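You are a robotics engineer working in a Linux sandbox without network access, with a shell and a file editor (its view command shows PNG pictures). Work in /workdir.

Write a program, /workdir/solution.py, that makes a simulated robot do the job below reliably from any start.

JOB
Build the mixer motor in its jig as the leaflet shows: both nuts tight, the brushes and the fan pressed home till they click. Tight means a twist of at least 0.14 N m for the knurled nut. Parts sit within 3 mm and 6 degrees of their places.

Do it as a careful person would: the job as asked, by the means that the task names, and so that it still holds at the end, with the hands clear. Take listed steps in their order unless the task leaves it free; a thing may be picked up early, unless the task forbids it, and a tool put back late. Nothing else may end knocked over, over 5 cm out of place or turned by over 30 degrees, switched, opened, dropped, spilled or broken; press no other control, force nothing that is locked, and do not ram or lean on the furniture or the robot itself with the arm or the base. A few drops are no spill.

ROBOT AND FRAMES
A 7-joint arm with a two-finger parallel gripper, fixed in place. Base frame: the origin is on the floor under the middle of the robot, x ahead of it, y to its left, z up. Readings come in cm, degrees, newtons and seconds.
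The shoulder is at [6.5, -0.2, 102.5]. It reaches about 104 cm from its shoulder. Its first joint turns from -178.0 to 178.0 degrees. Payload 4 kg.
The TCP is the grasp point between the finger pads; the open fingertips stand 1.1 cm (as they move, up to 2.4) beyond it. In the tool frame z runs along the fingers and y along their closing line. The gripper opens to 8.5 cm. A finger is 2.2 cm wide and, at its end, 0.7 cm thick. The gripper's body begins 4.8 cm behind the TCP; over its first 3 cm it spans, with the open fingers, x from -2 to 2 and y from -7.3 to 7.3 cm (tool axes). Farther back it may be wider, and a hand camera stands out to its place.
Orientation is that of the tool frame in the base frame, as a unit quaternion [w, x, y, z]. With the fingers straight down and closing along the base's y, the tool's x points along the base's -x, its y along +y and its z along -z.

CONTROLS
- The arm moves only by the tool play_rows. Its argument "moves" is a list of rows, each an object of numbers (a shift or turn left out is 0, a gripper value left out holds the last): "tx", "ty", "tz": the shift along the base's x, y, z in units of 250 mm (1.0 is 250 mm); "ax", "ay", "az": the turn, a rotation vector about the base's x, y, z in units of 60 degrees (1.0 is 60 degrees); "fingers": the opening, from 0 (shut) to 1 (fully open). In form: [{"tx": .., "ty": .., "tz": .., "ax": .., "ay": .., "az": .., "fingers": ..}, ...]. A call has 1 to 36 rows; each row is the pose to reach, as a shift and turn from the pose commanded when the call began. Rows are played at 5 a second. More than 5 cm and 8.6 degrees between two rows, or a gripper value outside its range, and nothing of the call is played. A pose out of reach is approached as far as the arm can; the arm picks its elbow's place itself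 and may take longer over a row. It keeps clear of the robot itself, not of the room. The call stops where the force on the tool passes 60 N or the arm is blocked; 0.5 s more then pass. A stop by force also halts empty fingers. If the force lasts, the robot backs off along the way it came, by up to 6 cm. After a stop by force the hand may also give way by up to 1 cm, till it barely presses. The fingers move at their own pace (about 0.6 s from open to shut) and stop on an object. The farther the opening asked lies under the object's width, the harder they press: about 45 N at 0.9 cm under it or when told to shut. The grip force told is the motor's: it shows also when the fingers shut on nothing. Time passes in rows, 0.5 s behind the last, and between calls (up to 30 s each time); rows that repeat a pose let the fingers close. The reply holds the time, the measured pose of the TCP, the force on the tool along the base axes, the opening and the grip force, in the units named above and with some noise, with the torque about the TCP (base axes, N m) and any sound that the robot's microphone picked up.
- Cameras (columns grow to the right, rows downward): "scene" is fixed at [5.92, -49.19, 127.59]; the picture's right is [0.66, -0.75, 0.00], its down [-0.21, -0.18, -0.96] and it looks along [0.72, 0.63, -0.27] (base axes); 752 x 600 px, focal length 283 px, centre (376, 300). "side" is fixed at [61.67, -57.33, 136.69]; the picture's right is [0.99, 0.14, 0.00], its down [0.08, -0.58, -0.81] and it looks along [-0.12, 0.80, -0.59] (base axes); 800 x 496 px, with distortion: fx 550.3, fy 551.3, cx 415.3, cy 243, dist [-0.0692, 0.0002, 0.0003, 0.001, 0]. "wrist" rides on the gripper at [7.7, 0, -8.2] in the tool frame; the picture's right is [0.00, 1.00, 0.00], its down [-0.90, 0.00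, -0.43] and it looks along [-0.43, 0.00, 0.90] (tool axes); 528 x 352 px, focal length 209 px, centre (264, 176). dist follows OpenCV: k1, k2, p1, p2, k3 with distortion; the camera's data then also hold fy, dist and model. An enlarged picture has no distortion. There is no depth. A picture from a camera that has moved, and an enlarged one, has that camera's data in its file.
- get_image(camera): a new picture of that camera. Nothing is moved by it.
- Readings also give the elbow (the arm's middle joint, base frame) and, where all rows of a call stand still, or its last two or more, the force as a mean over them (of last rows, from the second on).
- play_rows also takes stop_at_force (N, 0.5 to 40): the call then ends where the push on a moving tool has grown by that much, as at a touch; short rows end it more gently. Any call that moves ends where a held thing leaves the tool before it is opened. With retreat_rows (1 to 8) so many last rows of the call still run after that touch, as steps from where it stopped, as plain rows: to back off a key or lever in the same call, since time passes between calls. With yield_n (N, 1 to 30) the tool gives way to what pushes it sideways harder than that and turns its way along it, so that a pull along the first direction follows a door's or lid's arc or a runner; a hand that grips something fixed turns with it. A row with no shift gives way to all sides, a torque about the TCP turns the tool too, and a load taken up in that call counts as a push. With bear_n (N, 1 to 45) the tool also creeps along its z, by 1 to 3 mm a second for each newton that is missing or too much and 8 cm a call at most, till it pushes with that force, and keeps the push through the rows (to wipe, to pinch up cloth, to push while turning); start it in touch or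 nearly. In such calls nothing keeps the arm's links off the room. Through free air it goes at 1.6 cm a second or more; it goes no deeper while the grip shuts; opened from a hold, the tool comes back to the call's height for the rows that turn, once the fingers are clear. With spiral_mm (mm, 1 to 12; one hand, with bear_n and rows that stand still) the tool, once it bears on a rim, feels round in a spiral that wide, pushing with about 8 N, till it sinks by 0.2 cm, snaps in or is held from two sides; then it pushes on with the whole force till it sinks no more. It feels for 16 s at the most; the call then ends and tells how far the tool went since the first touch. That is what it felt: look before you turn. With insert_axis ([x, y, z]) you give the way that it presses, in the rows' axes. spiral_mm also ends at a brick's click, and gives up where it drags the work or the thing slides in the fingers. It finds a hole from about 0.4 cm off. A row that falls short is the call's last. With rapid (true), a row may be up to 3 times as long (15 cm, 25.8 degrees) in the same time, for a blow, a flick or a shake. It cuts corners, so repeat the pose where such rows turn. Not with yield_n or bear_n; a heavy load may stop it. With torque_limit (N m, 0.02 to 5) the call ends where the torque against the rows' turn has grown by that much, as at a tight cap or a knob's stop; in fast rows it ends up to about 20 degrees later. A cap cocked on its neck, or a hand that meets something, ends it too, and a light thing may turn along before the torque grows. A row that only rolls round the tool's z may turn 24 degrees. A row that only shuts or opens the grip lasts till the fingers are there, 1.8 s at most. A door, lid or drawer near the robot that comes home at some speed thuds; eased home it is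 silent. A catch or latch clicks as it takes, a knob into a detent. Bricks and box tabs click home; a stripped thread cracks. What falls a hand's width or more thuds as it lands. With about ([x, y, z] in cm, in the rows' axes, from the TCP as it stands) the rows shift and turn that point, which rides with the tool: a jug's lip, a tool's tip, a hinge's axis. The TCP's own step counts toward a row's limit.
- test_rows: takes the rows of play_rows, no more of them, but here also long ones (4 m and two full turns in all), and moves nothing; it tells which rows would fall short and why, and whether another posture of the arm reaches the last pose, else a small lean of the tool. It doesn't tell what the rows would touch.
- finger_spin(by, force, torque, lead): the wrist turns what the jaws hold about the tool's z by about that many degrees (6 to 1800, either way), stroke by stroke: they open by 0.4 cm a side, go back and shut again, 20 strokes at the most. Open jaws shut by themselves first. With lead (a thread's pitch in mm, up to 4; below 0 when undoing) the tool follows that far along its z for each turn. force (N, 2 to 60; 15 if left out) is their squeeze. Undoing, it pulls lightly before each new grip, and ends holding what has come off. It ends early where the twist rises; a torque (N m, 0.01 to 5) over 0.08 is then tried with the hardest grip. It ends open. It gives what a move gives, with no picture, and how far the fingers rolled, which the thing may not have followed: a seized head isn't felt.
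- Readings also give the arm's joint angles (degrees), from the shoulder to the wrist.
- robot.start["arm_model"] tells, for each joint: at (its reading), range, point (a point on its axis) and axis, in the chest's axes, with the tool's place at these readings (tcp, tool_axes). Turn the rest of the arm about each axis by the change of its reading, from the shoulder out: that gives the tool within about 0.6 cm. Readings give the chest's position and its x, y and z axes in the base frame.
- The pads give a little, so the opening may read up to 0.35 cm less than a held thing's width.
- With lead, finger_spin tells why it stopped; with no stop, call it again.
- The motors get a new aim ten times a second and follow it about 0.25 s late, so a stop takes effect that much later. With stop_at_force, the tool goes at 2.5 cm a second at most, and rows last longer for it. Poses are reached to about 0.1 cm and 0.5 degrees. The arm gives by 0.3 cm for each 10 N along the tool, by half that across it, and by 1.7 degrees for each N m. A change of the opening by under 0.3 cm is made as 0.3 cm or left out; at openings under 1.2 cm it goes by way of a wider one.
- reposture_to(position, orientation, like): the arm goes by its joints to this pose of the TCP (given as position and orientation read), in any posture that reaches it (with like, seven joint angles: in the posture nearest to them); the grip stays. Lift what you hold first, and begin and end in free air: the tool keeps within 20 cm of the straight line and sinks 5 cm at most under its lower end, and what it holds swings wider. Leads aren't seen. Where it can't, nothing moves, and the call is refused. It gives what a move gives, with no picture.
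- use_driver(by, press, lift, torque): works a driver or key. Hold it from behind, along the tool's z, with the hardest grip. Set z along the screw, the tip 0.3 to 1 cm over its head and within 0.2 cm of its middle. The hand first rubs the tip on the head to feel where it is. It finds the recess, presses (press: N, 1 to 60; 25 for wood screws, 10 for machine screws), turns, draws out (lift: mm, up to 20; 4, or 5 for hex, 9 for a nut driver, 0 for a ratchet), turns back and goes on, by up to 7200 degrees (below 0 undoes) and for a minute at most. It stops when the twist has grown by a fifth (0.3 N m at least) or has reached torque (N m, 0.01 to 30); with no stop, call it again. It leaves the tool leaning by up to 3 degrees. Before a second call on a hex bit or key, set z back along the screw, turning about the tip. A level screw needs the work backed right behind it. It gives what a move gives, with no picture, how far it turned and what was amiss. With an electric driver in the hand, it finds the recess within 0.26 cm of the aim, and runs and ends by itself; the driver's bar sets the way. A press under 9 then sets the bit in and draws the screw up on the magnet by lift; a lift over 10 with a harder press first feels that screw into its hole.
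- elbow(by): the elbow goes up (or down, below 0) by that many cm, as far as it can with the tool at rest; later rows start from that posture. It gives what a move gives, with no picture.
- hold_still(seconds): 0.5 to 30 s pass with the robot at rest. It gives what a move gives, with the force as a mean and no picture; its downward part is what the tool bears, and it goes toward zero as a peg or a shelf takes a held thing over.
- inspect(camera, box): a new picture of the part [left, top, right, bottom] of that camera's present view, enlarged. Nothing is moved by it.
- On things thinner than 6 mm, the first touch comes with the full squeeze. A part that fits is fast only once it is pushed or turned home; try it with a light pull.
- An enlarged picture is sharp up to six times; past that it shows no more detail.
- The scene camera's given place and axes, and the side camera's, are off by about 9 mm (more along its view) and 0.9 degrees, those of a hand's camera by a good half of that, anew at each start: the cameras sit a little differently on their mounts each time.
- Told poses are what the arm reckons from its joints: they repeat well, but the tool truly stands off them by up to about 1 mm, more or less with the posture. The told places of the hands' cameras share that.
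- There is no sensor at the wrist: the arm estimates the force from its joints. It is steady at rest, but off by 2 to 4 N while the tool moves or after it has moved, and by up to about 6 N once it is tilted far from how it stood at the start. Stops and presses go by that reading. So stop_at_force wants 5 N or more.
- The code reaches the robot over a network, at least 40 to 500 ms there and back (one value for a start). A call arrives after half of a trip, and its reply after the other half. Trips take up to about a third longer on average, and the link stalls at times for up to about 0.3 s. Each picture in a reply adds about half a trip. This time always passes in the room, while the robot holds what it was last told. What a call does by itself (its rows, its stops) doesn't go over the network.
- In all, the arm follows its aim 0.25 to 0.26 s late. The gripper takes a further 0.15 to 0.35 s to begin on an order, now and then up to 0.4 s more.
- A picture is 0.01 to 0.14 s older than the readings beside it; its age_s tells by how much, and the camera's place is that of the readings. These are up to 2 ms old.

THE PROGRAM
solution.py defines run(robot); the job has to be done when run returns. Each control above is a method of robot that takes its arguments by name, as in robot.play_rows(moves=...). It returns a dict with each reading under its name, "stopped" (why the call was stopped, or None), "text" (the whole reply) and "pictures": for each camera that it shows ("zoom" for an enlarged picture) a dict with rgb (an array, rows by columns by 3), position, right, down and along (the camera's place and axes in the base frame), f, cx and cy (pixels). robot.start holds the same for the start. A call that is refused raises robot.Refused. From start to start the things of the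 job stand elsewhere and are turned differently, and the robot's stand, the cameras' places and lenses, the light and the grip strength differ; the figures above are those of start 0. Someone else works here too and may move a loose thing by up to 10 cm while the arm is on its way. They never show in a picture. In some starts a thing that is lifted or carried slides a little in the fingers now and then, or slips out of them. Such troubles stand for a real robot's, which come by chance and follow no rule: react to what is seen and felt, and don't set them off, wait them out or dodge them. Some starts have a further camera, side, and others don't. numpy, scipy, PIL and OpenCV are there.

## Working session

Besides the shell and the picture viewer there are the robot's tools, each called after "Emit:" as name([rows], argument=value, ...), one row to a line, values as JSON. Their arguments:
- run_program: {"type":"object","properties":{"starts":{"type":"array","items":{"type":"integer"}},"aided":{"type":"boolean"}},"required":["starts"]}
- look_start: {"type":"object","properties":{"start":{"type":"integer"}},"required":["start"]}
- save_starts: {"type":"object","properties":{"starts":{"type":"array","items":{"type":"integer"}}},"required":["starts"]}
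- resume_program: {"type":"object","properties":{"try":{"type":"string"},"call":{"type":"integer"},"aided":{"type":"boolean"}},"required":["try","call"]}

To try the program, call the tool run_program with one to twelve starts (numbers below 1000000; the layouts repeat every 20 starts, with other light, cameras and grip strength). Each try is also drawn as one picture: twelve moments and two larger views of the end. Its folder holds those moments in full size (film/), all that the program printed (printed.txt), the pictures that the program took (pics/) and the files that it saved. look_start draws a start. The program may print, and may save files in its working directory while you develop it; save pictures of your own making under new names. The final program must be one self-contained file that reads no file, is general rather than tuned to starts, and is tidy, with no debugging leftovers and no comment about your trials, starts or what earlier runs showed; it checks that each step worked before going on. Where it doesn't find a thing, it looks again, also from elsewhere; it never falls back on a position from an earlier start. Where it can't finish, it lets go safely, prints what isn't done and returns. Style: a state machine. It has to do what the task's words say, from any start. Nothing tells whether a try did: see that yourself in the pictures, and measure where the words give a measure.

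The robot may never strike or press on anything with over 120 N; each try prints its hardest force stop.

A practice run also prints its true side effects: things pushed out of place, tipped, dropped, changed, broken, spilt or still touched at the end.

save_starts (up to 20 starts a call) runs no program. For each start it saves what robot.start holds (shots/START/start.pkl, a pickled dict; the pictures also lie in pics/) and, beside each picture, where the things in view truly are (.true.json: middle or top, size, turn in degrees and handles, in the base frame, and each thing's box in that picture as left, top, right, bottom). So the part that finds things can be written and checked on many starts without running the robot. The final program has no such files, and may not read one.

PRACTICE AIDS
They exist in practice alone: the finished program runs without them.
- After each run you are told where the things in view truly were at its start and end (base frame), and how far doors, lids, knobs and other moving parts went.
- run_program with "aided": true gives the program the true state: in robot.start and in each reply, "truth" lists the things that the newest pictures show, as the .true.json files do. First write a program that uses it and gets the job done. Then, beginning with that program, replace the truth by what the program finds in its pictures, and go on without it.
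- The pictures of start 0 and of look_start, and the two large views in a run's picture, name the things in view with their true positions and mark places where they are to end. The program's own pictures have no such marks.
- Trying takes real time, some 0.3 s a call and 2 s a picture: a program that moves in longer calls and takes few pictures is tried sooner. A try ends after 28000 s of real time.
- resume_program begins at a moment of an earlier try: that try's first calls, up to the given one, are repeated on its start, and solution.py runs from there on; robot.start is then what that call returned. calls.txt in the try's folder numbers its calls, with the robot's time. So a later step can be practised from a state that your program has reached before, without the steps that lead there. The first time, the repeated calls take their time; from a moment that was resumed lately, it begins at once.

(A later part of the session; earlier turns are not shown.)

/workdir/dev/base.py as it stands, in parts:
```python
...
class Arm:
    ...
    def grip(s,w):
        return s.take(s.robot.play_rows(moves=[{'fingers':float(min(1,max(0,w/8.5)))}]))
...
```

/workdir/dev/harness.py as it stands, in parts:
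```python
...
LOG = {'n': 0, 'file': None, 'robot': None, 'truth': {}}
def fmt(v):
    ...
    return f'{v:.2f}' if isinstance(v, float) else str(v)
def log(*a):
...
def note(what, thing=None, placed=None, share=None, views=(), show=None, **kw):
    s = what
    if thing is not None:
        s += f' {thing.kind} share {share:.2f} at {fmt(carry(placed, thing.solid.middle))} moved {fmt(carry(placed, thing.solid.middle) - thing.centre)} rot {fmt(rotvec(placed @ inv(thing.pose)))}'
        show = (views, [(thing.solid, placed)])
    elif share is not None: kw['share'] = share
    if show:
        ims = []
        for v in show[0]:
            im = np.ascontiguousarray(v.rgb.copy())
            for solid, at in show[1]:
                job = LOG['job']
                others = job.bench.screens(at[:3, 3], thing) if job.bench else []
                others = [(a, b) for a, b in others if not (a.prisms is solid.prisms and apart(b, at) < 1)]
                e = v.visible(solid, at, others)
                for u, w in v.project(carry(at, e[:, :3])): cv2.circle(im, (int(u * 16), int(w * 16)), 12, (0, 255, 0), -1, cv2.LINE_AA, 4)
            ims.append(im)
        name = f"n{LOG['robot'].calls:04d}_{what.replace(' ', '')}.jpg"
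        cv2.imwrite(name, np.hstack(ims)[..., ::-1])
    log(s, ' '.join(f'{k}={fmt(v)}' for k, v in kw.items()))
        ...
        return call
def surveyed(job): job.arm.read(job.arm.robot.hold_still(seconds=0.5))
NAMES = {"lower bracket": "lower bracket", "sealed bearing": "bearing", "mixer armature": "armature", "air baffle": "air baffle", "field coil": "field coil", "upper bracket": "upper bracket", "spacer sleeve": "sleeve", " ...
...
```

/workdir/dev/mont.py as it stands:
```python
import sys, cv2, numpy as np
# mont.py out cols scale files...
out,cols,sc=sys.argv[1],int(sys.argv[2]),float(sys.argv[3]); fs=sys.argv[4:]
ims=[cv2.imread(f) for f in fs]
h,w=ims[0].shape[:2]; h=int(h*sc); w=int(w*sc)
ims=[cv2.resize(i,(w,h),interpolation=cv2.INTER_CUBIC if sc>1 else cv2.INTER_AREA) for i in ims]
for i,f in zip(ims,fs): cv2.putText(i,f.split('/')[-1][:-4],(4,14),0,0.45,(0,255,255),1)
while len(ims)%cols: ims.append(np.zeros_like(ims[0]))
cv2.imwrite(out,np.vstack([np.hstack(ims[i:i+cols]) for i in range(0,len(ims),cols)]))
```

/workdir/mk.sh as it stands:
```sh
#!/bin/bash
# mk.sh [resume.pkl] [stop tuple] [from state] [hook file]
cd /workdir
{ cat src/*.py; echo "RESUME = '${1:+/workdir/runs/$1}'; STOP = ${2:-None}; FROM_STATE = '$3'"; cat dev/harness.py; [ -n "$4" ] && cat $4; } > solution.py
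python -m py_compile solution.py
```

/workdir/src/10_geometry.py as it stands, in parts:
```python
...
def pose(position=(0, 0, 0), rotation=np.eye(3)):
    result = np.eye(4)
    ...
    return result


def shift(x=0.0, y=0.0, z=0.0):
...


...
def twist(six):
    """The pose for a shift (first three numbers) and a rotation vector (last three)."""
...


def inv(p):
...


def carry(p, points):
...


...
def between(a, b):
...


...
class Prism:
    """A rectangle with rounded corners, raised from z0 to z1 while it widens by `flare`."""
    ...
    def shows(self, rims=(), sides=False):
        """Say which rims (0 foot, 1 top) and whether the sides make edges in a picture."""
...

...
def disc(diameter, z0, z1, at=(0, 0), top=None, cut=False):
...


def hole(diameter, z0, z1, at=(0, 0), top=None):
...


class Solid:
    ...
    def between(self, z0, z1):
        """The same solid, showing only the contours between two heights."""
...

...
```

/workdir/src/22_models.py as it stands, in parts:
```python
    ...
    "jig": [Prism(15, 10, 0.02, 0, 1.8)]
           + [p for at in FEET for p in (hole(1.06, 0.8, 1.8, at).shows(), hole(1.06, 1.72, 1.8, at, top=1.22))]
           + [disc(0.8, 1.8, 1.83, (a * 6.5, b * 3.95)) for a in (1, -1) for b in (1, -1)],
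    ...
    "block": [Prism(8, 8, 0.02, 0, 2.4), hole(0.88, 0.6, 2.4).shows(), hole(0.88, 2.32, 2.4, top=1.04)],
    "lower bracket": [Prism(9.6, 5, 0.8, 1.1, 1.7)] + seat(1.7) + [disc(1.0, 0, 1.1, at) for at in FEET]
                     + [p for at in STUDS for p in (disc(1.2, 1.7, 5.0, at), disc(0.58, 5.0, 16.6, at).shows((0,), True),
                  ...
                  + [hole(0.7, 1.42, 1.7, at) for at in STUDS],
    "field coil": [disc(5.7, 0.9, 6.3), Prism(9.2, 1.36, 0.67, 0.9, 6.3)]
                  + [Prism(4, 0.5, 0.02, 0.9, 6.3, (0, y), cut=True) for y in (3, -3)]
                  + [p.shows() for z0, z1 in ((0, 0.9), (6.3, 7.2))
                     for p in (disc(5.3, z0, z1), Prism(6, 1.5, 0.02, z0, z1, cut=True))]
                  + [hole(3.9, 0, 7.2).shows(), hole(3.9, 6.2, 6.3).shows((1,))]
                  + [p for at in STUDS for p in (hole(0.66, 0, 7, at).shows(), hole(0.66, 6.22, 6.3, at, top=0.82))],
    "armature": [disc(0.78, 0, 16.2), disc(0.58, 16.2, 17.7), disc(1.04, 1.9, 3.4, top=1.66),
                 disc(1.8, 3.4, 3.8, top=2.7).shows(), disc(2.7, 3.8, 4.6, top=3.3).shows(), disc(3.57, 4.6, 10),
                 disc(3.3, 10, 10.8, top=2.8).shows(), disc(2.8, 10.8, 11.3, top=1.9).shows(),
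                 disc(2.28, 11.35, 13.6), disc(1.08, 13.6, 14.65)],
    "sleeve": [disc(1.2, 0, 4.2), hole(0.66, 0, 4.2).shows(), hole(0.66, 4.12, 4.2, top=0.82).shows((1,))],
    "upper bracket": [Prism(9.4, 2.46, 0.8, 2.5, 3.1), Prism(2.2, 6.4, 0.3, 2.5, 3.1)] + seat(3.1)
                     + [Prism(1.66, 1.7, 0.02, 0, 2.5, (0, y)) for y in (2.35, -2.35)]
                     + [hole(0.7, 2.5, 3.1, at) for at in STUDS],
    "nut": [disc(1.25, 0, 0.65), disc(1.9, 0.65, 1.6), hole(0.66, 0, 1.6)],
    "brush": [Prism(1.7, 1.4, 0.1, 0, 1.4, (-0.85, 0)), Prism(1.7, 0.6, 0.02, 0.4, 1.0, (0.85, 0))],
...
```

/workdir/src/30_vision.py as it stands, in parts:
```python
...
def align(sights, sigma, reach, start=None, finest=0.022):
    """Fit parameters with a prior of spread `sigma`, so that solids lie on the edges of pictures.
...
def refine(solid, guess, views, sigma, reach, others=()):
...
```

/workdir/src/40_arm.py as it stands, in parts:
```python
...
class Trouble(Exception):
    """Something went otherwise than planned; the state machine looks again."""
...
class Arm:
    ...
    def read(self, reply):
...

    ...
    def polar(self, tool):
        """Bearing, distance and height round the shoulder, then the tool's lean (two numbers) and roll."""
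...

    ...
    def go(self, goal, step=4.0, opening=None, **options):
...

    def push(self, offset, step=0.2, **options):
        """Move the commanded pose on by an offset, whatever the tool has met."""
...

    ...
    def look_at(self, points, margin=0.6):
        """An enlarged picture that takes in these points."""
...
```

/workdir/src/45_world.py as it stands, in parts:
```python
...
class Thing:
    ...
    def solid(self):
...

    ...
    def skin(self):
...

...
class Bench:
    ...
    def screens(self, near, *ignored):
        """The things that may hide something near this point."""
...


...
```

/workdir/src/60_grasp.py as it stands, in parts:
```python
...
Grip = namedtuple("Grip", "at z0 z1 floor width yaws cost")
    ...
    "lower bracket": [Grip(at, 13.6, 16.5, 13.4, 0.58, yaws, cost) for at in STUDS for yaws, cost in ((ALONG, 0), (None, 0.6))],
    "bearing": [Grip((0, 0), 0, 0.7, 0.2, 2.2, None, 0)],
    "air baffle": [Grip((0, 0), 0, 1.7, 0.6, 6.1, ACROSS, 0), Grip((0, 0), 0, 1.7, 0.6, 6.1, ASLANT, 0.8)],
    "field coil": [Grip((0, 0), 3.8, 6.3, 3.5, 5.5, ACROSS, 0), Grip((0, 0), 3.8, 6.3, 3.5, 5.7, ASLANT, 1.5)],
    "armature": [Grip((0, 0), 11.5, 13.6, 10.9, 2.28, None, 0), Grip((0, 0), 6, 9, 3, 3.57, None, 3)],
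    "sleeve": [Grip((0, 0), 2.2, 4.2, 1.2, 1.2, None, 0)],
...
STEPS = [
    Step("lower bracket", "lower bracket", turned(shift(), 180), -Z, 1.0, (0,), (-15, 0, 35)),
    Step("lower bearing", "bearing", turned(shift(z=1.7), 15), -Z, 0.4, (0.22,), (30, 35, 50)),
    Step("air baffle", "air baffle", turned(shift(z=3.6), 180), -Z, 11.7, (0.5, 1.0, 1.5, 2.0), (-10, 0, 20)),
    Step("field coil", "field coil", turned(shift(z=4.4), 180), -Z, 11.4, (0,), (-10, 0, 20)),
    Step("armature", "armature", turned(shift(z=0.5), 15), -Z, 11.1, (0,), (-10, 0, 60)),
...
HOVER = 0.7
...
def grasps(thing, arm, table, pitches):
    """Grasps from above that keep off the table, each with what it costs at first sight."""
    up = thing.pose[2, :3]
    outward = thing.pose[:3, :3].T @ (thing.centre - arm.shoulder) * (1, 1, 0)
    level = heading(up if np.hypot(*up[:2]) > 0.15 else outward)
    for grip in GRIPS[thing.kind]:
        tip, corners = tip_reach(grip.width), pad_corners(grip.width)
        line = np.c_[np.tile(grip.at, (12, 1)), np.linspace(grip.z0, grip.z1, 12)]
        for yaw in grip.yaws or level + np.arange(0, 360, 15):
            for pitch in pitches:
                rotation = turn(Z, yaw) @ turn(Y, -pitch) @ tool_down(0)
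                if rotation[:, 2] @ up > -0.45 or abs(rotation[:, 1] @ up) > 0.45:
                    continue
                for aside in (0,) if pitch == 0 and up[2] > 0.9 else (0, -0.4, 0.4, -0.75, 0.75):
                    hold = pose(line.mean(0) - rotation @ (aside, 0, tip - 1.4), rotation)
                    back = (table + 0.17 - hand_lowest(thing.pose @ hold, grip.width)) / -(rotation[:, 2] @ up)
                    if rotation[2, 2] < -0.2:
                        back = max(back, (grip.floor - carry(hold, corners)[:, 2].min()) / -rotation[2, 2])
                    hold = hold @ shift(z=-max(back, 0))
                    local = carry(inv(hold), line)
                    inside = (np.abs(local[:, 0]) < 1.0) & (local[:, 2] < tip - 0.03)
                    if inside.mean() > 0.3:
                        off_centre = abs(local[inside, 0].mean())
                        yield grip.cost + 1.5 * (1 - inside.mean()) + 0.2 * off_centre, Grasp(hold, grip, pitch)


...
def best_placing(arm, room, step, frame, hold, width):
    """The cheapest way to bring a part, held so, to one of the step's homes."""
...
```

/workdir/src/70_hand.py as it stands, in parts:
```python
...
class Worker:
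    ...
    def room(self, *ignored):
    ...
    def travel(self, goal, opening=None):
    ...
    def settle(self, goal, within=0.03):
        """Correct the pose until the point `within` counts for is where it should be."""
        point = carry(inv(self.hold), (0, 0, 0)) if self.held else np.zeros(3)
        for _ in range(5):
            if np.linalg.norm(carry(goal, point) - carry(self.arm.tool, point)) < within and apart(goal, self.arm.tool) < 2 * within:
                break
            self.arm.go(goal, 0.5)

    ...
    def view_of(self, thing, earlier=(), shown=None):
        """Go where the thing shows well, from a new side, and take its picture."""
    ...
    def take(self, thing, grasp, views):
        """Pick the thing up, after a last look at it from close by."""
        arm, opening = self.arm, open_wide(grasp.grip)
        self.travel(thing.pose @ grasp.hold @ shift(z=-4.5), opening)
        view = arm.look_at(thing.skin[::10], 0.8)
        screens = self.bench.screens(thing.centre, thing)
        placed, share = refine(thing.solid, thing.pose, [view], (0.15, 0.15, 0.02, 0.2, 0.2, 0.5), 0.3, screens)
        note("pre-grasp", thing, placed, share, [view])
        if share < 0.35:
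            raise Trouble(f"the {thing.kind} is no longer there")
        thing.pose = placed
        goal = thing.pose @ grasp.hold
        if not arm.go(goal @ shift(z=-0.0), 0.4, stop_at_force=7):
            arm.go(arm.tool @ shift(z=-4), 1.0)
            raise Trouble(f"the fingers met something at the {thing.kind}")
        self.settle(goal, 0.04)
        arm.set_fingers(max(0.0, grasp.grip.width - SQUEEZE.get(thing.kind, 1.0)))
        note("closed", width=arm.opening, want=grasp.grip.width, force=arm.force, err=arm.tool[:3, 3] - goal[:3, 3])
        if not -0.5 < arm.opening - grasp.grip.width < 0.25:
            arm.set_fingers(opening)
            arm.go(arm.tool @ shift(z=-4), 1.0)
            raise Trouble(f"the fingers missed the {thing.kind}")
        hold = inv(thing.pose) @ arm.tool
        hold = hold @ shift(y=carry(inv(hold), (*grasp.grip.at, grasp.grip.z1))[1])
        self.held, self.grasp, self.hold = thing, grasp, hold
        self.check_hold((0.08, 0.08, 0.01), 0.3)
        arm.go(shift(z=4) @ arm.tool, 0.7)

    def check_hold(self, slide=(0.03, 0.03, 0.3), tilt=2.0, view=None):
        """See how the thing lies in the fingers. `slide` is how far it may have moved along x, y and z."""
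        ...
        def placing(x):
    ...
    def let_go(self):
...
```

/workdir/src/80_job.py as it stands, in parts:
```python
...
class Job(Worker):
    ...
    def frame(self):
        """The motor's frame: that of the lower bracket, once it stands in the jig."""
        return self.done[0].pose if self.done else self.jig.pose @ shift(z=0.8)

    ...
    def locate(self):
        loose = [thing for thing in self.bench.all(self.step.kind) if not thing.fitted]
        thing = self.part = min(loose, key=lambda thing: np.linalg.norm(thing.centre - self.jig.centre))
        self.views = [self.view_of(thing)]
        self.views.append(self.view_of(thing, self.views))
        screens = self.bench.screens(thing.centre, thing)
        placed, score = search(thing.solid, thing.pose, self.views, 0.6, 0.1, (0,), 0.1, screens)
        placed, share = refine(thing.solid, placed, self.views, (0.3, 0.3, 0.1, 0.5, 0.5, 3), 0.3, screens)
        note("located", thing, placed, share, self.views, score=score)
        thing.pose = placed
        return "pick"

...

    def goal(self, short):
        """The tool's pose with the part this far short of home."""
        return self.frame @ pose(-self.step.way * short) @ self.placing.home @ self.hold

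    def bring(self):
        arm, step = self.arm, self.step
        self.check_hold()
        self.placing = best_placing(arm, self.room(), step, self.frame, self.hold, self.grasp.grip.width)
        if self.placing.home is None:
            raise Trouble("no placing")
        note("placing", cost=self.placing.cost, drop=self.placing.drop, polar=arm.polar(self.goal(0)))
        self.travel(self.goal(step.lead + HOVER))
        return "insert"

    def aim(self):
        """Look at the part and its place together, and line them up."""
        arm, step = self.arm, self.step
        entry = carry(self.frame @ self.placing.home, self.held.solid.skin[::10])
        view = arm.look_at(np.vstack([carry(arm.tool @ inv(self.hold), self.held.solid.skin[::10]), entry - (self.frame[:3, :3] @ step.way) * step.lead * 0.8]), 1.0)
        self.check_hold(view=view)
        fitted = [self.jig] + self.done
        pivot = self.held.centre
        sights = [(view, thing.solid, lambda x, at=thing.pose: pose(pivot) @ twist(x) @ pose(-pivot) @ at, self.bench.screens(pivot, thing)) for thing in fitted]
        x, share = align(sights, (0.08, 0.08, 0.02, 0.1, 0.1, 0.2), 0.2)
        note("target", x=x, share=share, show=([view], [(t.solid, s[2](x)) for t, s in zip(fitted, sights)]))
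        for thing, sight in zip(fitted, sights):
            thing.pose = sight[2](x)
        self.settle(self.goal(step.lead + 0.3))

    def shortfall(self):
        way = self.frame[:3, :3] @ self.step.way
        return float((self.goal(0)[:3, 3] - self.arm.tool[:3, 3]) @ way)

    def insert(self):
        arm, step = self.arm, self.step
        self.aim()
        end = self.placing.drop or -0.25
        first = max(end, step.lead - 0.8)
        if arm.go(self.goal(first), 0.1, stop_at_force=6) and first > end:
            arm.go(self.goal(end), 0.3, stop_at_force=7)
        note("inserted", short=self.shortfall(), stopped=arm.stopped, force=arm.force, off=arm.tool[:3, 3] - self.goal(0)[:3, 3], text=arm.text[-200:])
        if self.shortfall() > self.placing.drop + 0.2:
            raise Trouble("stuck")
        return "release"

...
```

View /tmp/m1.png

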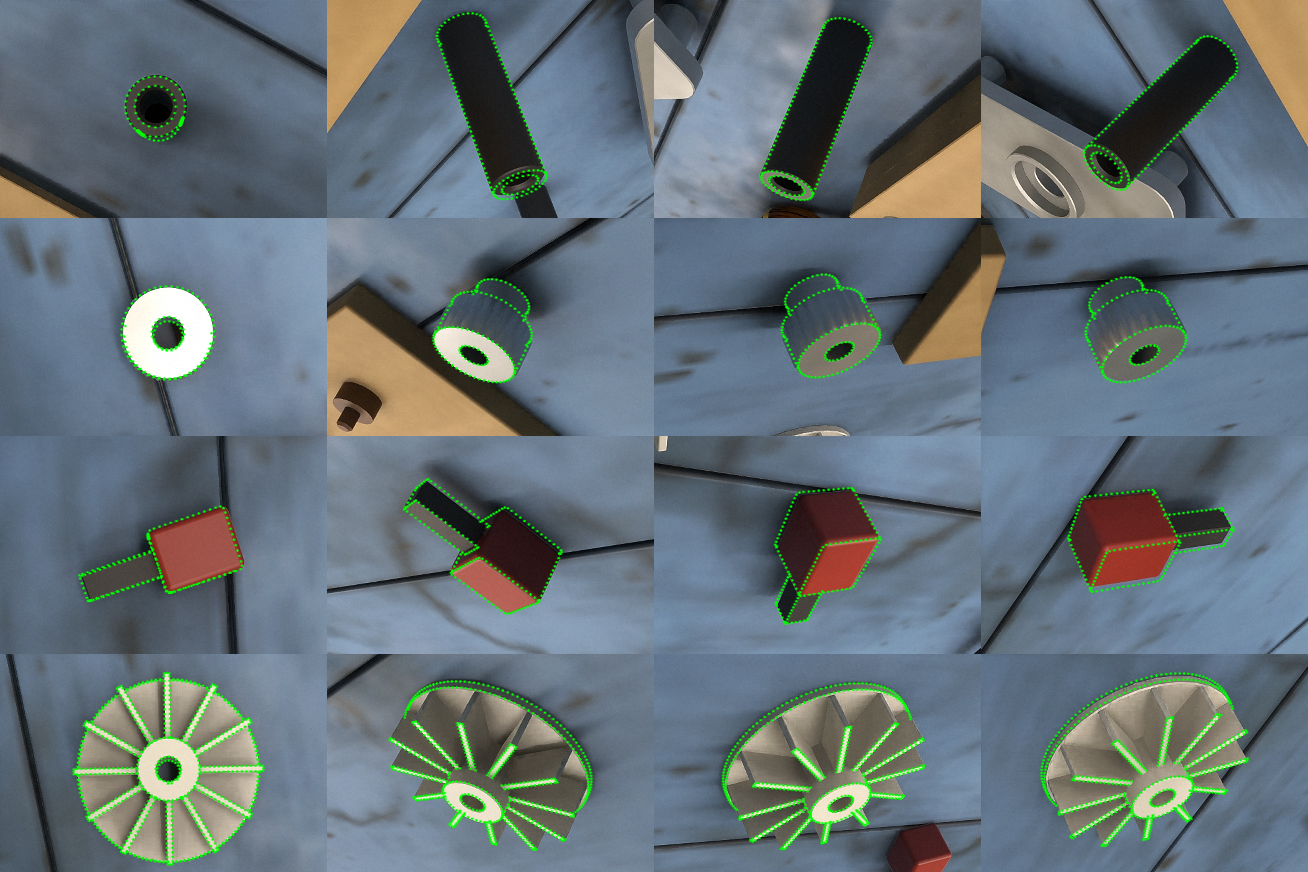

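```bash
cd /workdir; python - <<'E'
def sub(f,*pairs):
    s=open(f).read()
    for a,b in pairs:
        assert a in s,(f,a)
        s=s.replace(a,b)
    open(f,'w').write(s)
open('dev/sub.py','w').write('''def sub(f,*pairs):
    s=open(f).read()
    for a,b in pairs:
        assert a in s,(f,a)
        s=s.replace(a,b)
    open(f,'w').write(s)
''')
sub('src/22_models.py',('disc(1.25, 0, 0.65), disc(1.9, 0.65, 1.6), hole(0.66','disc(1.3, 0, 0.7), disc(1.88, 0.7, 1.6), hole(0.65'),
 ('disc(2.28, 11.35, 13.6), disc(1.08, 13.6, 14.65)','disc(2.38, 11.33, 13.5), disc(1.12, 13.5, 14.62, top=0.95)'),
 ('disc(0.58, 16.2, 17.7)','disc(0.6, 16.2, 17.6).shows((0,), True), disc(0.6, 17.6, 17.7, top=0.44).shows((1,))'),
 ('Prism(9.4, 2.46, 0.8','Prism(9.42, 2.5, 0.8'),('Prism(9.6, 5, 0.8, 1.1, 1.7)','Prism(9.62, 5.02, 0.8, 1.12, 1.7)'),('disc(1.0, 0, 1.1, at)','disc(1.0, 0, 1.12, at)'),
 ('hole(1.06, 0.8, 1.8, at)','hole(1.06, 1.0, 1.8, at)'),('Prism(1.66, 1.7, 0.02, 0, 2.5','Prism(1.56, 1.7, 0.02, 0, 2.5'),
 ('disc(5.7, 0.9, 6.3), Prism(9.2, 1.36, 0.67, 0.9, 6.3)','disc(5.7, 0.9, 6.28), Prism(9.18, 1.34, 0.66, 0.9, 6.28)'),
 ('(6.3, 7.2))','(6.28, 7.2))'),('hole(3.9, 6.2, 6.3)','hole(3.9, 6.2, 6.28)'),('hole(0.66, 6.22, 6.3, at','hole(0.66, 6.2, 6.28, at'))
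sub('src/60_grasp.py',('-Z, 1.0, (0,), (-15','-Z, 0.8, (0,), (-15'),('11.5, 13.6, 10.9, 2.28','11.5, 13.5, 10.9, 2.38'))
sub('src/80_job.py',('shift(z=0.8)','shift(z=1.0)'),('(0.3, 0.3, 0.1, 0.5, 0.5, 3)','(0.3, 0.3, 0.003, 0.02, 0.02, 3)'),('0.6, 0.1, (0,), 0.1','0.6, 0.1, (0,), 0.0'),(', text=arm.text[-200:]',", sound=heard(arm.text)"))
sub('dev/harness.py',("        show = (views, [(thing.solid, placed)])","""        show = (views, [(thing.solid, placed)])
        if what in ('verified', 'located'):
            LOG['robot'].hold_still(seconds=0.5)
            T = [t for t in LOG['truth'].values() if NAMES.get(t['name']) == thing.kind]
            if T: t = min(T, key=lambda t: math.dist(t['centre'], carry(placed, thing.solid.middle))); s += f" TRUE {t['centre']} tilt {t['tilt']}\""""),
 ("def surveyed","def heard(text): return [l for l in text.split('\\n') if any(k in l for k in ('sound', 'click', 'thud', 'heard'))]\ndef surveyed"))
E
./mk.sh 009_start0/s0048_0_locate.pkl
```

```text
(no output)
```

Emit:
resume_program(try="runs/009_start0", call=48, aided=true)

```text
start 0: the program ran to its end; ended at 273 s after 122 calls; force stops 0; side effects: mix field is still touched; picture: runs/011_start0/film.png
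truly, at the start (base frame, cm): lower bracket middle [65.4, 28.6, 80.3], turned -40.0 degrees; sealed bearing middle [48.6, 6.5, 73.7], turned -92.0 degrees; mixer armature middle [45.2, 65.8, 73.8], turned 61.0 degrees; air baffle middle [43.6, 53.8, 72.8], turned 18.0 degrees; field coil middle [53.5, 39.3, 75.6], turned -100.0 degrees; upper bracket middle [41.6, 28.5, 73.7], turned -44.0 degrees; sealed bearing middle [48.4, 0.5, 73.7], turned -92.0 degrees; spacer sleeve middle [65.8, 19.4, 74.1], turned -167.0 degrees; spacer sleeve middle [57.8, 27.0, 74.1], turned -179.0 degrees; knurled nut middle [77.9, -7.8, 72.8], turned -47.0 degrees; carbon brush middle [65.5, 6.0, 72.7], turned -93.0 degrees; knurled nut middle [48.3, -12.9, 72.8], turned 24.0 degrees; carbon brush middle [62.4, -4.5, 72.7], turned -75.0 degrees; cooling fan middle [57.1, -10.6, 72.8], turned 50.0 degrees; drilled block middle [55.8, 55.0, 73.2], turned -90.0 degrees
truly, at the end (base frame, cm): lower bracket middle [49.8, 25.0, 81.3], turned -90.0 degrees; sealed bearing middle [49.9, 25.0, 75.5], turned -149.0 degrees; mixer armature middle [45.2, 65.8, 73.8], turned 61.0 degrees; air baffle middle [49.9, 25.0, 77.6], turned 90.0 degrees; field coil middle [49.8, 25.0, 81.4], turned -90.0 degrees; upper bracket middle [41.6, 28.5, 73.7], turned -44.0 degrees; sealed bearing middle [48.4, 0.5, 73.7], turned -92.0 degrees; spacer sleeve middle [65.8, 19.4, 74.1], turned -167.0 degrees; spacer sleeve middle [57.8, 27.0, 74.1], turned -179.0 degrees; knurled nut middle [77.9, -7.8, 72.8], turned -47.0 degrees; carbon brush middle [65.5, 6.0, 72.7], turned -93.0 degrees; knurled nut middle [48.3, -12.9, 72.8], turned 24.0 degrees; carbon brush middle [62.4, -4.5, 72.7], turned -75.0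 degrees; cooling fan middle [57.1, -10.6, 72.8], turned 50.0 degrees; parts board middle [44.9, 0.6, 73.0], turned -92.0 degrees; drilled block middle [55.8, 55.0, 73.2], turned -90.0 degrees
done 3 insert
```

```bash
cd /workdir; cat > lg <<'E'
#!/bin/bash
# lg run [grep -v pattern]
d=$(ls -d /workdir/runs/$1* | head -1); grep -v "${2:-^$}" $d/log.txt | grep -v '^\[[0-9]*\] == \(pick\|bring\|insert\|release\|verify\)' | cut -c1-${3:-210}
E
chmod +x lg; ./lg 011
```

```text
[48] == locate lower bracket t=0
[53] located lower bracket share 0.52 at [65.33 28.68 80.3 ] moved [-0.07  0.08  0.  ] rot [ 0.05  0.02 -0.13] TRUE [65.4, 28.6, 80.3] tilt 0 score=0.55
[53] grasp cost=0.13 pitch=0 hold=[-3.9   0.   16.13] polar=[28.96 64.39 88.09  0.06 -0.01 20.92]
[55] pre-grasp lower bracket share 0.62 at [65.3  28.65 80.34] moved [-0.03 -0.02  0.04] rot [-0.3   0.08  0.19] 
[59] closed width=0.56 want=0.58 force=[-1.3 -1.   1.8] err=[0.02 0.03 0.01]
[60] in hand lower bracket share 0.60 at [65.28 28.67 80.32] moved [-0.02  0.02 -0.02] rot [-0.21 -0.08  0.17] x=[-0.04  0.04  0.02 -0.16 -0.12  0.18]
[62] in hand lower bracket share 0.66 at [65.21 28.75 84.46] moved [-0.07  0.08  4.14] rot [ 0.44  0.13 -0.11] x=[ 0.01 -0.02  0.15  0.28  0.25 -0.13]
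[62] placing cost=0.00 drop=0 polar=[ 33.52  52.5   89.04   0.25  -0.   -33.85]
[64] in hand lower bracket share 0.67 at [49.71 25.1  82.79] moved [-15.5   -3.65  -1.67] rot [ -0.04  -0.05 -50.45] x=[-0.02 -0.03 -0.    0.22  0.07 -0.09]
[64] target x=[-0.03  0.   -0.    0.01 -0.01  0.02] share=0.81
[71] inserted short=0.07 stopped=None force=[-0.5 -3.7  5.8] off=[0.04 0.01 0.07] sound=[]
[78] verified lower bracket share 0.64 at [49.76 25.16 81.5 ] moved [0.08 0.03 0.1 ] rot [0.12 0.17 0.04] TRUE [49.8, 25.0, 81.3] tilt 0 local=[ 0.04 -0.05  0.1 ] tilt=0.21
[78] == locate lower bearing t=26
[83] located bearing share 0.58 at [48.53  6.7  73.7 ] moved [-0.07  0.2  -0.  ] rot [-0.   -0.   -0.01] TRUE [48.6, 6.5, 73.7] tilt 0 score=0.76
[83] grasp cost=1.53 pitch=35 hold=[ 0.69 -0.47  2.85] polar=[  8.14  42.45  76.2   25.09 -24.4   45.8 ]
[85] pre-grasp bearing share 0.88 at [48.58  6.64 73.7 ] moved [ 0.05 -0.06 -0.  ] rot [ 0.01 -0.01  0.  ] 
[92] closed width=2.19 want=2.20 force=[-0.3 -0.8  2.3] err=[ 0.08 -0.02 -0.  ]
[93] in hand bearing share 0.94 at [48.59  6.59 73.65] moved [ 0.01 -0.05 -0.05] rot [0.11 0.01 0.05] x=[-0.06 -0.06 -0.    0.02 -0.01 -0.  ]
[95] in hand bearing share 0.89 at [48.56  6.6  77.67] moved [-0.03  0.01  4.02] rot [-0.39  0.26  0.06] x=[-0.    0.   -0.01  0.03 -0.45 -0.  ]
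[95] placing cost=1.24 drop=0.22 polar=[ 30.36  49.84  77.7  -19.74 -28.82 -34.8 ]
[98] in hand bearing share 0.90 at [49.82 25.18 76.26] moved [ 1.26 18.58 -1.41] rot [  0.39  -0.55 -58.59] x=[ 0.   -0.    0.01  0.02  0.07  0.  ]
[98] target x=[ 0.05 -0.   -0.   -0.   -0.    0.  ] share=0.55
[104] inserted short=0.22 stopped=None force=[ 0.  -1.6  0.5] off=[0.04 0.   0.22] sound=[]
[111] verified bearing share 0.59 at [49.79 25.21 75.46] moved [-0.    0.05  0.26] rot [ 0.23 -0.18 -0.  ] TRUE [49.9, 25.1, 75.5] tilt 8 local=[-0.05 -0.    1.96] tilt=0.36
[111] == locate air baffle t=56
[116] located air baffle share 0.43 at [43.54 53.93 72.8 ] moved [-0.06  0.13  0.  ] rot [ 0.    0.01 -0.09] TRUE [43.6, 53.8, 72.8] tilt 0 score=0.71
[116] grasp cost=1.30 pitch=0 hold=[0.   0.   2.51] polar=[ 55.16  65.69  74.47   0.01   0.   -37.25]
[118] pre-grasp air baffle share 0.71 at [43.55 53.92 72.86] moved [ 0.01 -0.01  0.06] rot [-0.14  0.27 -0.1 ] 
[125] closed width=6.09 want=6.10 force=[-1.8 -3.  -1. ] err=[0.04 0.03 0.05]
[126] in hand air baffle share 0.59 at [43.48 53.97 72.83] moved [-0.07  0.05 -0.03] rot [-0.11  0.6   0.01] x=[-0.07 -0.02  0.02 -0.08 -0.67 -0.08]
[128] in hand air baffle share 0.68 at [43.46 53.99 76.96] moved [-0.02  0.02  4.13] rot [ 0.04 -0.45  0.01] x=[ 0.05  0.02  0.07 -0.1   0.43 -0.  ]
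[128] placing cost=0.68 drop=2.00 polar=[29.92 50.54 79.23  0.16 -0.23 59.51]
[130] in hand air baffle share 0.63 at [49.82 25.15 89.89] moved [  6.36 -28.84  12.93] rot [ 0.85  0.02 72.15] x=[ 0.01  0.01  0.   -0.02 -0.04  0.16]
[130] target x=[-0.11 -0.03  0.01 -0.11 -0.3  -0.1 ] share=0.67
[137] inserted short=2.17 stopped=None force=[-1.5 -2.1  4.3] off=[0.09 0.03 2.17] sound=[]
[144] verified air baffle share 0.60 at [49.8  25.13 77.63] moved [0.05 0.02 0.02] rot [ 0.08 -0.22  0.28] TRUE [49.9, 25.0, 77.5] tilt 0 local=[-0.02  0.05  3.62] tilt=0.37
[144] == locate field coil t=95
[149] located field coil share 0.44 at [53.46 39.42 75.6 ] moved [-0.04  0.12 -0.  ] rot [-0.    0.   -0.84] TRUE [53.5, 39.3, 75.6] tilt 0 score=0.58
[149] grasp cost=0.03 pitch=0 hold=[0.  0.  5.7] polar=[39.72 61.68 77.7   0.    0.   39.45]
[151] pre-grasp field coil share 0.51 at [53.48 39.45 75.59] moved [ 0.02  0.03 -0.  ] rot [ 0.08 -0.05  0.25] 
[158] closed width=5.53 want=5.50 force=[-0.3 -0.9  0.7] err=[ 0.01 -0.05 -0.07]
[159] in hand field coil share 0.53 at [53.45 39.47 75.54] moved [-0.03  0.02 -0.05] rot [ 0.06 -0.17  0.1 ] x=[ 0.   -0.03  0.   -0.22 -0.02  0.11]
[161] in hand field coil share 0.62 at [53.49 39.52 79.61] moved [0.03 0.04 4.06] rot [0.26 0.17 0.07] x=[-0.    0.02  0.03  0.22  0.2   0.06]
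[161] placing cost=0.03 drop=0 polar=[29.81 50.4  83.15 -0.05  0.11 59.9 ]
[163] in hand field coil share 0.60 at [49.72 25.1  93.17] moved [ -3.76 -14.41  13.56] rot [-0.63 -0.18 10.18] x=[ 0.    0.01  0.01 -0.06 -0.02  0.04]
[163] target x=[ 0.02  0.04  0.01 -0.07  0.06 -0.11] share=0.67
[170] inserted short=0.27 stopped=stopped in row 36: the force on the tool changed by as much as was asked; the commanded pose now lies on the row's line, as far along as the tool got force=[-1.3 -1.2 -3.5] off
[170] Traceback (most recent call last):
  File "solution.py", line 1374, in run
    state = job.advance(state) if hasattr(job, 'advance') else getattr(job, state)()
                                                               ~~~~~~~~~~~~~~~~~~~^^
  File "solution.py", line 1274, in insert
    raise Trouble("stuck")
<run_path>.Trouble: stuck
```

```bash
cd /workdir; ls runs/011_start0/s01[56]*; cat > dev/h_t.py <<'E'
def hook(job, state):
    arm = job.arm; arm.read(arm.robot.hold_still(seconds=0.5)); arm.aim = arm.tool
    log('now', fmt(arm.tool[:3,3]), fmt(arm.force), job.shortfall())
    for i in range(6):
        arm.push(-0.12*Z); log(fmt(arm.tool[:3,3]), fmt(arm.force), fmt(arm.torque), job.shortfall())
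        if arm.force[2] > 18: break
    return 'release'
E
./mk.sh 011_start0/s0162_3_insert.pkl "(4,'locate')" "" dev/h_t.py
```

```text
runs/011_start0/s0160_3_bring.pkl
runs/011_start0/s0162_3_insert.pkl
```

Emit:
resume_program(try="runs/011_start0", call=170, aided=true)

```text
start 0: the program ran to its end; ended at 292 s after 14 calls; force stops 0; side effects: none; picture: runs/012_start0/film.png
truly, at the start (base frame, cm): lower bracket middle [65.4, 28.6, 80.3], turned -40.0 degrees; sealed bearing middle [48.6, 6.5, 73.7], turned -92.0 degrees; mixer armature middle [45.2, 65.8, 73.8], turned 61.0 degrees; air baffle middle [43.6, 53.8, 72.8], turned 18.0 degrees; field coil middle [53.5, 39.3, 75.6], turned -100.0 degrees; upper bracket middle [41.6, 28.5, 73.7], turned -44.0 degrees; sealed bearing middle [48.4, 0.5, 73.7], turned -92.0 degrees; spacer sleeve middle [65.8, 19.4, 74.1], turned -167.0 degrees; spacer sleeve middle [57.8, 27.0, 74.1], turned -179.0 degrees; knurled nut middle [77.9, -7.8, 72.8], turned -47.0 degrees; carbon brush middle [65.5, 6.0, 72.7], turned -93.0 degrees; knurled nut middle [48.3, -12.9, 72.8], turned 24.0 degrees; carbon brush middle [62.4, -4.5, 72.7], turned -75.0 degrees; cooling fan middle [57.1, -10.6, 72.8], turned 50.0 degrees; drilled block middle [55.8, 55.0, 73.2], turned -90.0 degrees
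truly, at the end (base frame, cm): lower bracket middle [49.8, 25.0, 81.3], turned -90.0 degrees; sealed bearing middle [49.9, 25.0, 75.5], turned -149.0 degrees; mixer armature middle [45.2, 65.8, 73.8], turned 61.0 degrees; air baffle middle [49.8, 24.9, 77.5], turned 90.0 degrees; field coil middle [49.8, 25.0, 80.9], turned -90.0 degrees; upper bracket middle [41.6, 28.5, 73.7], turned -44.0 degrees; sealed bearing middle [48.4, 0.5, 73.7], turned -92.0 degrees; spacer sleeve middle [65.8, 19.4, 74.1], turned -167.0 degrees; spacer sleeve middle [57.8, 27.0, 74.1], turned -179.0 degrees; knurled nut middle [77.9, -7.8, 72.8], turned -47.0 degrees; carbon brush middle [65.5, 6.0, 72.7], turned -93.0 degrees; knurled nut middle [48.3, -12.9, 72.8], turned 24.0 degrees; carbon brush middle [62.4, -4.5, 72.7], turned -75.0 degrees; cooling fan middle [57.1, -10.6, 72.8], turned 50.0 degrees; parts board middle [44.9, 0.6, 73.0], turned -92.0 degrees; leaflet middle [85.3, 25.1, 85.3], turned -91.0 degrees
done 4 locate
```

```bash
cd /workdir; ./lg 012; wc -l runs/011_start0/calls.txt; tail -3 runs/011_start0/calls.txt; cd runs; python ../dev/mont.py /tmp/m1.png 1 0.9 011_start0/n0111_verified.jpg 012*/n*verified.jpg
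```

```text
[163] now [49.74 25.05 83.44] [-1.4 -1.4 -4.5] 0.28705315613524013
[164] [49.75 25.04 83.33] [-0.6 -0.6 -5.2] [-0.06 -0.5   0.25] 0.17703392480324745
[165] [49.73 25.05 83.2 ] [ 0.3 -1.2 -5. ] [ 0.06 -0.29  0.09] 0.047077499610896904
[166] [49.73 25.04 83.09] [ 0.2 -1.6 -4.2] [ 0.16 -0.35  0.08] -0.06291807975349535
[167] [49.71 25.03 82.93] [ 0.  -1.8 -4.8] [ 0.11 -0.3   0.05] -0.22286621111850663
[168] [49.71 25.07 82.88] [-0.3 -2.8 -1.6] [ 0.19 -0.18  0.15] -0.2728824818320087
[169] [49.71 25.06 82.9 ] [-0.4 -2.9  0.8] [ 0.36 -0.09  0.16] -0.2528784357632524
[176] verified field coil share 0.69 at [49.72 25.08 80.82] moved [-0.03 -0.02 -0.34] rot [ 0.17  0.1  -0.2 ] TRUE [49.8, 25.0, 80.9] tilt 0 local=[ 0.01 -0.04  4.06] tilt=0.20
[176] == locate armature t=19
170 runs/011_start0/calls.txt
168 261.8 s play_rows
169 264.7 s play_rows
170 273.1 s play_rows
```

View /tmp/m1.png

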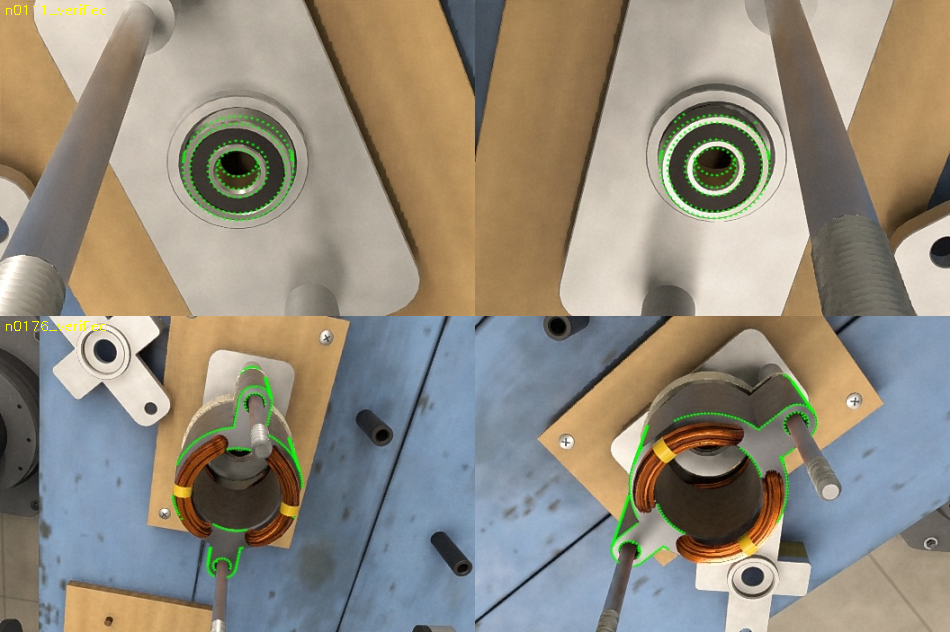

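```bash
cd /workdir; python - <<'E'
exec(open('dev/sub.py').read())
s=open('src/80_job.py').read()
i=s.index('    def goal(self')
s=s[:i]+'''    def goal(self, short):
        """The tool's pose with the part this far short of home."""
        return self.bias @ self.frame @ pose(-self.step.way * short) @ self.placing.home @ self.hold

    @property
    def way(self):
        return self.frame[:3, :3] @ self.step.way

    def shortfall(self):
        point = carry(inv(self.hold), (0, 0, 0))
        return float((carry(self.goal(0), point) - carry(self.arm.tool, point)) @ self.way)

    def bring(self):
        arm, step = self.arm, self.step
        self.check_hold()
        self.bias = np.eye(4)
        self.placing = best_placing(arm, self.room(), step, self.frame, self.hold, self.grasp.grip.width)
        if self.placing.home is None:
            raise Trouble("no placing")
        note("placing", cost=self.placing.cost, drop=self.placing.drop, polar=arm.polar(self.goal(0)))
        self.travel(self.goal(step.lead + HOVER))
        return "insert"

    def anchor(self, view, point, depth=6.0):
        """How the motor's parts round this point stand off their recorded places, as this view has them."""
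        def moved(x):
            return pose(point) @ twist(x) @ pose(-point)

        sights = [(view, thing.solid.between(point[2] - depth - thing.pose[2, 3], 99), lambda x, at=thing.pose: moved(x) @ at,
                   self.bench.screens(point, thing)) for thing in [self.jig] + self.done]
        x, share = align(sights, (0.1, 0.1, 0.06, 0.05, 0.05, 0.3), 0.35)
        note("anchor", x=x, share=share, show=([view], [(s[1], s[2](x)) for s in sights]))
        return moved(x)

    def aim(self):
        """Look at the part and its place together, and line them up."""
        arm, step = self.arm, self.step
        points = carry(arm.tool @ inv(self.hold), self.held.solid.skin[::10])
        view = arm.look_at(np.vstack([points, points + 2.5 * self.way]), 1.0)
        self.check_hold(view=view)
        self.bias = self.anchor(view, carry(self.frame @ self.placing.home, (0, 0, 0)) - self.way * step.lead)
        errs = []
        for gap in (0.5, 0.35, 0.25, 0.2, 0.2):
            arm.go(self.goal(step.lead + gap), 0.2)
            off = carry(arm.tool @ inv(self.hold), (0, 0, 0)) - carry(self.goal(step.lead + gap) @ inv(self.hold), (0, 0, 0))
            errs.append(np.linalg.norm(np.cross(off, self.way)))
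            if gap < 0.3 and errs[-1] < 0.05:
                break
        note("aimed", errs=errs)

    def feed(self, short, pace, force=7):
        """Go on until the part is this far short of home, or is really held up."""
        arm = self.arm
        for _ in range(8):
            before = self.shortfall()
            if arm.go(self.goal(short), pace, stop_at_force=force):
                return True
            if before - self.shortfall() < 0.07:
                break
        return False

    def insert(self):
        arm, step = self.arm, self.step
        self.aim()
        if step.kind in ("nut", "brush", "fan"):
            return step.kind
        end = self.placing.drop if self.placing.drop > 0.4 else -0.4
        first = max(end, step.lead - 0.8)
        if self.feed(first, 0.1, 6) and first > end:
            self.feed(end, 0.3)
        note("inserted", short=self.shortfall(), force=arm.force, off=arm.tool[:3, 3] - self.goal(0)[:3, 3], sound=heard(arm.text))
        if self.shortfall() > self.placing.drop + 0.2:
            raise Trouble("stuck")
        return "release"

    def nut(self):
        arm = self.arm
        self.feed(0.6, 0.1, 6)
        note("nut on", short=self.shortfall(), force=arm.force)
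        for _ in range(4):
            arm.read(arm.robot.finger_spin(by=900, force=15, torque=0.25, lead=1.0))
            note("spun", short=self.shortfall(), width=arm.opening, text=arm.text[-260:])
            if arm.stopped:
                break
        arm.aim = arm.tool
        return "release"

    def brush(self):
        arm = self.arm
        self.feed(-0.2, 0.1, 6)
        note("brush in", short=self.shortfall(), force=arm.force, sound=heard(arm.text))
        for _ in range(10):
            arm.push(self.way * 0.12)
            note("push", short=self.shortfall(), force=arm.force, sound=heard(arm.text), at=arm.tool[:3, 3])
            if heard(arm.text) or -arm.force @ self.way > 40:
                break
        return "release"

    fan = brush

    def release(self):
        arm, thing = self.arm, self.held
        self.let_go()
        thing.pose = self.frame @ self.placing.home
        arm.go(shift(z=4) @ arm.tool, 0.8)
        return "verify"

    def verify(self):
        thing = self.part
        views = [self.view_of(thing)]
        views.append(self.view_of(thing, views))
        for view in views:
            view.tool = inv(self.anchor(view, thing.pose[:3, 3])) @ view.tool
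        placed, share = refine(thing.solid, thing.pose, views, (0.1, 0.1, 0.2, 3, 3, 2), 0.4, self.bench.screens(thing.centre, thing))
        note("verified", thing, placed, share, views, local=(inv(self.frame) @ placed)[:3, 3], tilt=between(placed[:3, 2], Z))
        thing.pose, share = refine(thing.solid, thing.pose, views, (0.1, 0.1, 0.002, 0.02, 0.02, 1), 0.3, self.bench.screens(thing.centre, thing))
        thing.fitted = True
        self.done.append(thing)
        return "locate" if len(self.done) < len(STEPS) else None
'''
open('src/80_job.py','w').write(s)
sub('src/60_grasp.py',('Grip((0, 0), 0, 0.7, 0.2, 2.2','Grip((0, 0), 0.2, 0.7, 0.3, 2.2'),('(0.22,)','(0.12,)'),('shift(z=4.4), 180), -Z, 11.4','shift(z=4.35), 180), -Z, 11.45'))
sub('src/70_hand.py',('for _ in range(5):','for _ in range(3):'),('self.settle(goal, 0.04)','self.settle(goal, 0.06)'),('self.check_hold((0.08, 0.08, 0.01), 0.3)','self.check_hold((0.08, 0.08, 0.05), 0.3)'))
E
./mk.sh 009_start0/s0048_0_locate.pkl
```

```text
(no output)
```

Emit:
resume_program(try="runs/009_start0", call=48, aided=true)

```text
start 0: the program ran to its end; ended at 133 s after 40 calls; force stops 0; side effects: none; picture: runs/013_start0/film.png
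truly, at the start (base frame, cm): lower bracket middle [65.4, 28.6, 80.3], turned -40.0 degrees; sealed bearing middle [48.6, 6.5, 73.7], turned -92.0 degrees; mixer armature middle [45.2, 65.8, 73.8], turned 61.0 degrees; air baffle middle [43.6, 53.8, 72.8], turned 18.0 degrees; field coil middle [53.5, 39.3, 75.6], turned -100.0 degrees; upper bracket middle [41.6, 28.5, 73.7], turned -44.0 degrees; sealed bearing middle [48.4, 0.5, 73.7], turned -92.0 degrees; spacer sleeve middle [65.8, 19.4, 74.1], turned -167.0 degrees; spacer sleeve middle [57.8, 27.0, 74.1], turned -179.0 degrees; knurled nut middle [77.9, -7.8, 72.8], turned -47.0 degrees; carbon brush middle [65.5, 6.0, 72.7], turned -93.0 degrees; knurled nut middle [48.3, -12.9, 72.8], turned 24.0 degrees; carbon brush middle [62.4, -4.5, 72.7], turned -75.0 degrees; cooling fan middle [57.1, -10.6, 72.8], turned 50.0 degrees; drilled block middle [55.8, 55.0, 73.2], turned -90.0 degrees
truly, at the end (base frame, cm): lower bracket middle [49.8, 25.0, 81.3], turned -90.0 degrees; sealed bearing middle [48.9, 6.4, 73.7], turned -102.0 degrees; mixer armature middle [45.2, 65.8, 73.8], turned 61.0 degrees; air baffle middle [43.6, 53.8, 72.8], turned 18.0 degrees; field coil middle [53.5, 39.3, 75.6], turned -100.0 degrees; upper bracket middle [41.6, 28.5, 73.7], turned -44.0 degrees; sealed bearing middle [48.5, 0.5, 73.7], turned -92.0 degrees; spacer sleeve middle [65.8, 19.4, 74.1], turned -167.0 degrees; spacer sleeve middle [57.8, 27.0, 74.1], turned -179.0 degrees; knurled nut middle [77.9, -7.8, 72.8], turned -47.0 degrees; carbon brush middle [65.5, 6.0, 72.7], turned -93.0 degrees; knurled nut middle [48.3, -12.9, 72.8], turned 24.0 degrees; carbon brush middle [62.4, -4.5, 72.7], turned -75.0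 degrees; cooling fan middle [57.1, -10.6, 72.8], turned 50.0 degrees; parts board middle [45.1, 0.6, 73.0], turned -92.0 degrees; leaflet middle [85.3, 25.1, 85.3], turned -91.0 degrees
done 1 pick
```

```bash
cd /workdir; ./lg 013 "in hand\|pre-grasp\|located\|anchor\|closed"
```

```text
[48] == locate lower bracket t=0
[53] grasp cost=0.13 pitch=0 hold=[-3.9   0.   16.13] polar=[28.96 64.38 88.09  0.06 -0.   20.95]
[62] placing cost=0.00 drop=0 polar=[ 33.54  52.47  88.97   0.26   0.14 -34.08]
[67] aimed errs=[0.13 0.11 0.04]
[70] inserted short=0.04 force=[-0.7 -1.3 -1.4] off=[ 0.02 -0.01  0.04] sound=[]
[77] verified lower bracket share 0.64 at [49.75 25.14 81.46] moved [0.03 0.01 0.05] rot [ 0.06  0.02 -0.27] TRUE [49.8, 25.0, 81.3] tilt 0 local=[ 0.02 -0.03  0.05] tilt=0.06
[77] == locate lower bearing t=32
[82] grasp cost=1.47 pitch=35 hold=[-0.47 -0.69  2.95] polar=[  9.66  42.46  76.3  -25.09 -24.4  -45.8 ]
[88] Traceback (most recent call last):
  File "solution.py", line 1432, in run
    state = job.advance(state) if hasattr(job, 'advance') else getattr(job, state)()
                                                               ~~~~~~~~~~~~~~~~~~~^^
  File "solution.py", line 1229, in pick
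    self.take(self.part, grasp, self.views)
    ~~~~~~~~~^^^^^^^^^^^^^^^^^^^^^^^^^^^^^^
  File "solution.py", line 1129, in take
    raise Trouble(f"the fingers missed the {thing.kind}")
<run_path>.Trouble: the fingers missed the bearing
```

```bash
cd /workdir; ./lg 013 | grep "closed\|anchor\|bearing"; python - <<'E'
exec(open('dev/sub.py').read())
sub('src/60_grasp.py',('(0, -0.4, 0.4, -0.75, 0.75)','(0, -0.4, 0.4, -0.7, 0.7, -0.88, 0.88)'),('np.abs(local[:, 0]) < 1.0)','np.abs(local[:, 0]) < 1.02)'),('Grip((0, 0), 0.2, 0.7, 0.3, 2.2','Grip((0, 0), 0.25, 0.7, 0.24, 2.2'),('(0.12,)','(0.16,)'),('inside.mean() > 0.3','inside.mean() > 0.4'))
E
./mk.sh 013_start0/s0077_1_locate.pkl
```

```text
[59] closed width=0.56 want=0.58 force=[-1.2 -2.2  1. ] err=[ 0.    0.01 -0.06]
[64] anchor x=[ 0.02 -0.01  0.03  0.01  0.02 -0.01] share=0.76
[76] anchor x=[0.01 0.   0.01 0.   0.02 0.04] share=0.80
[76] anchor x=[-0.   -0.    0.01  0.   -0.01 -0.01] share=0.69
[77] == locate lower bearing t=32
[82] located bearing share 0.66 at [48.54  6.64 73.7 ] moved [-0.06  0.14  0.  ] rot [ 0. -0. -0.] TRUE [48.6, 6.5, 73.7] tilt 0 score=0.75
[84] pre-grasp bearing share 0.75 at [48.54  6.66 73.69] moved [-0.01  0.02 -0.01] rot [-0.01 -0.01  0.  ] 
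[86] closed width=1.28 want=2.20 force=[-4.1 -1.1  6.3] err=[-0.06  0.1   0.28]
<run_path>.Trouble: the fingers missed the bearing
```

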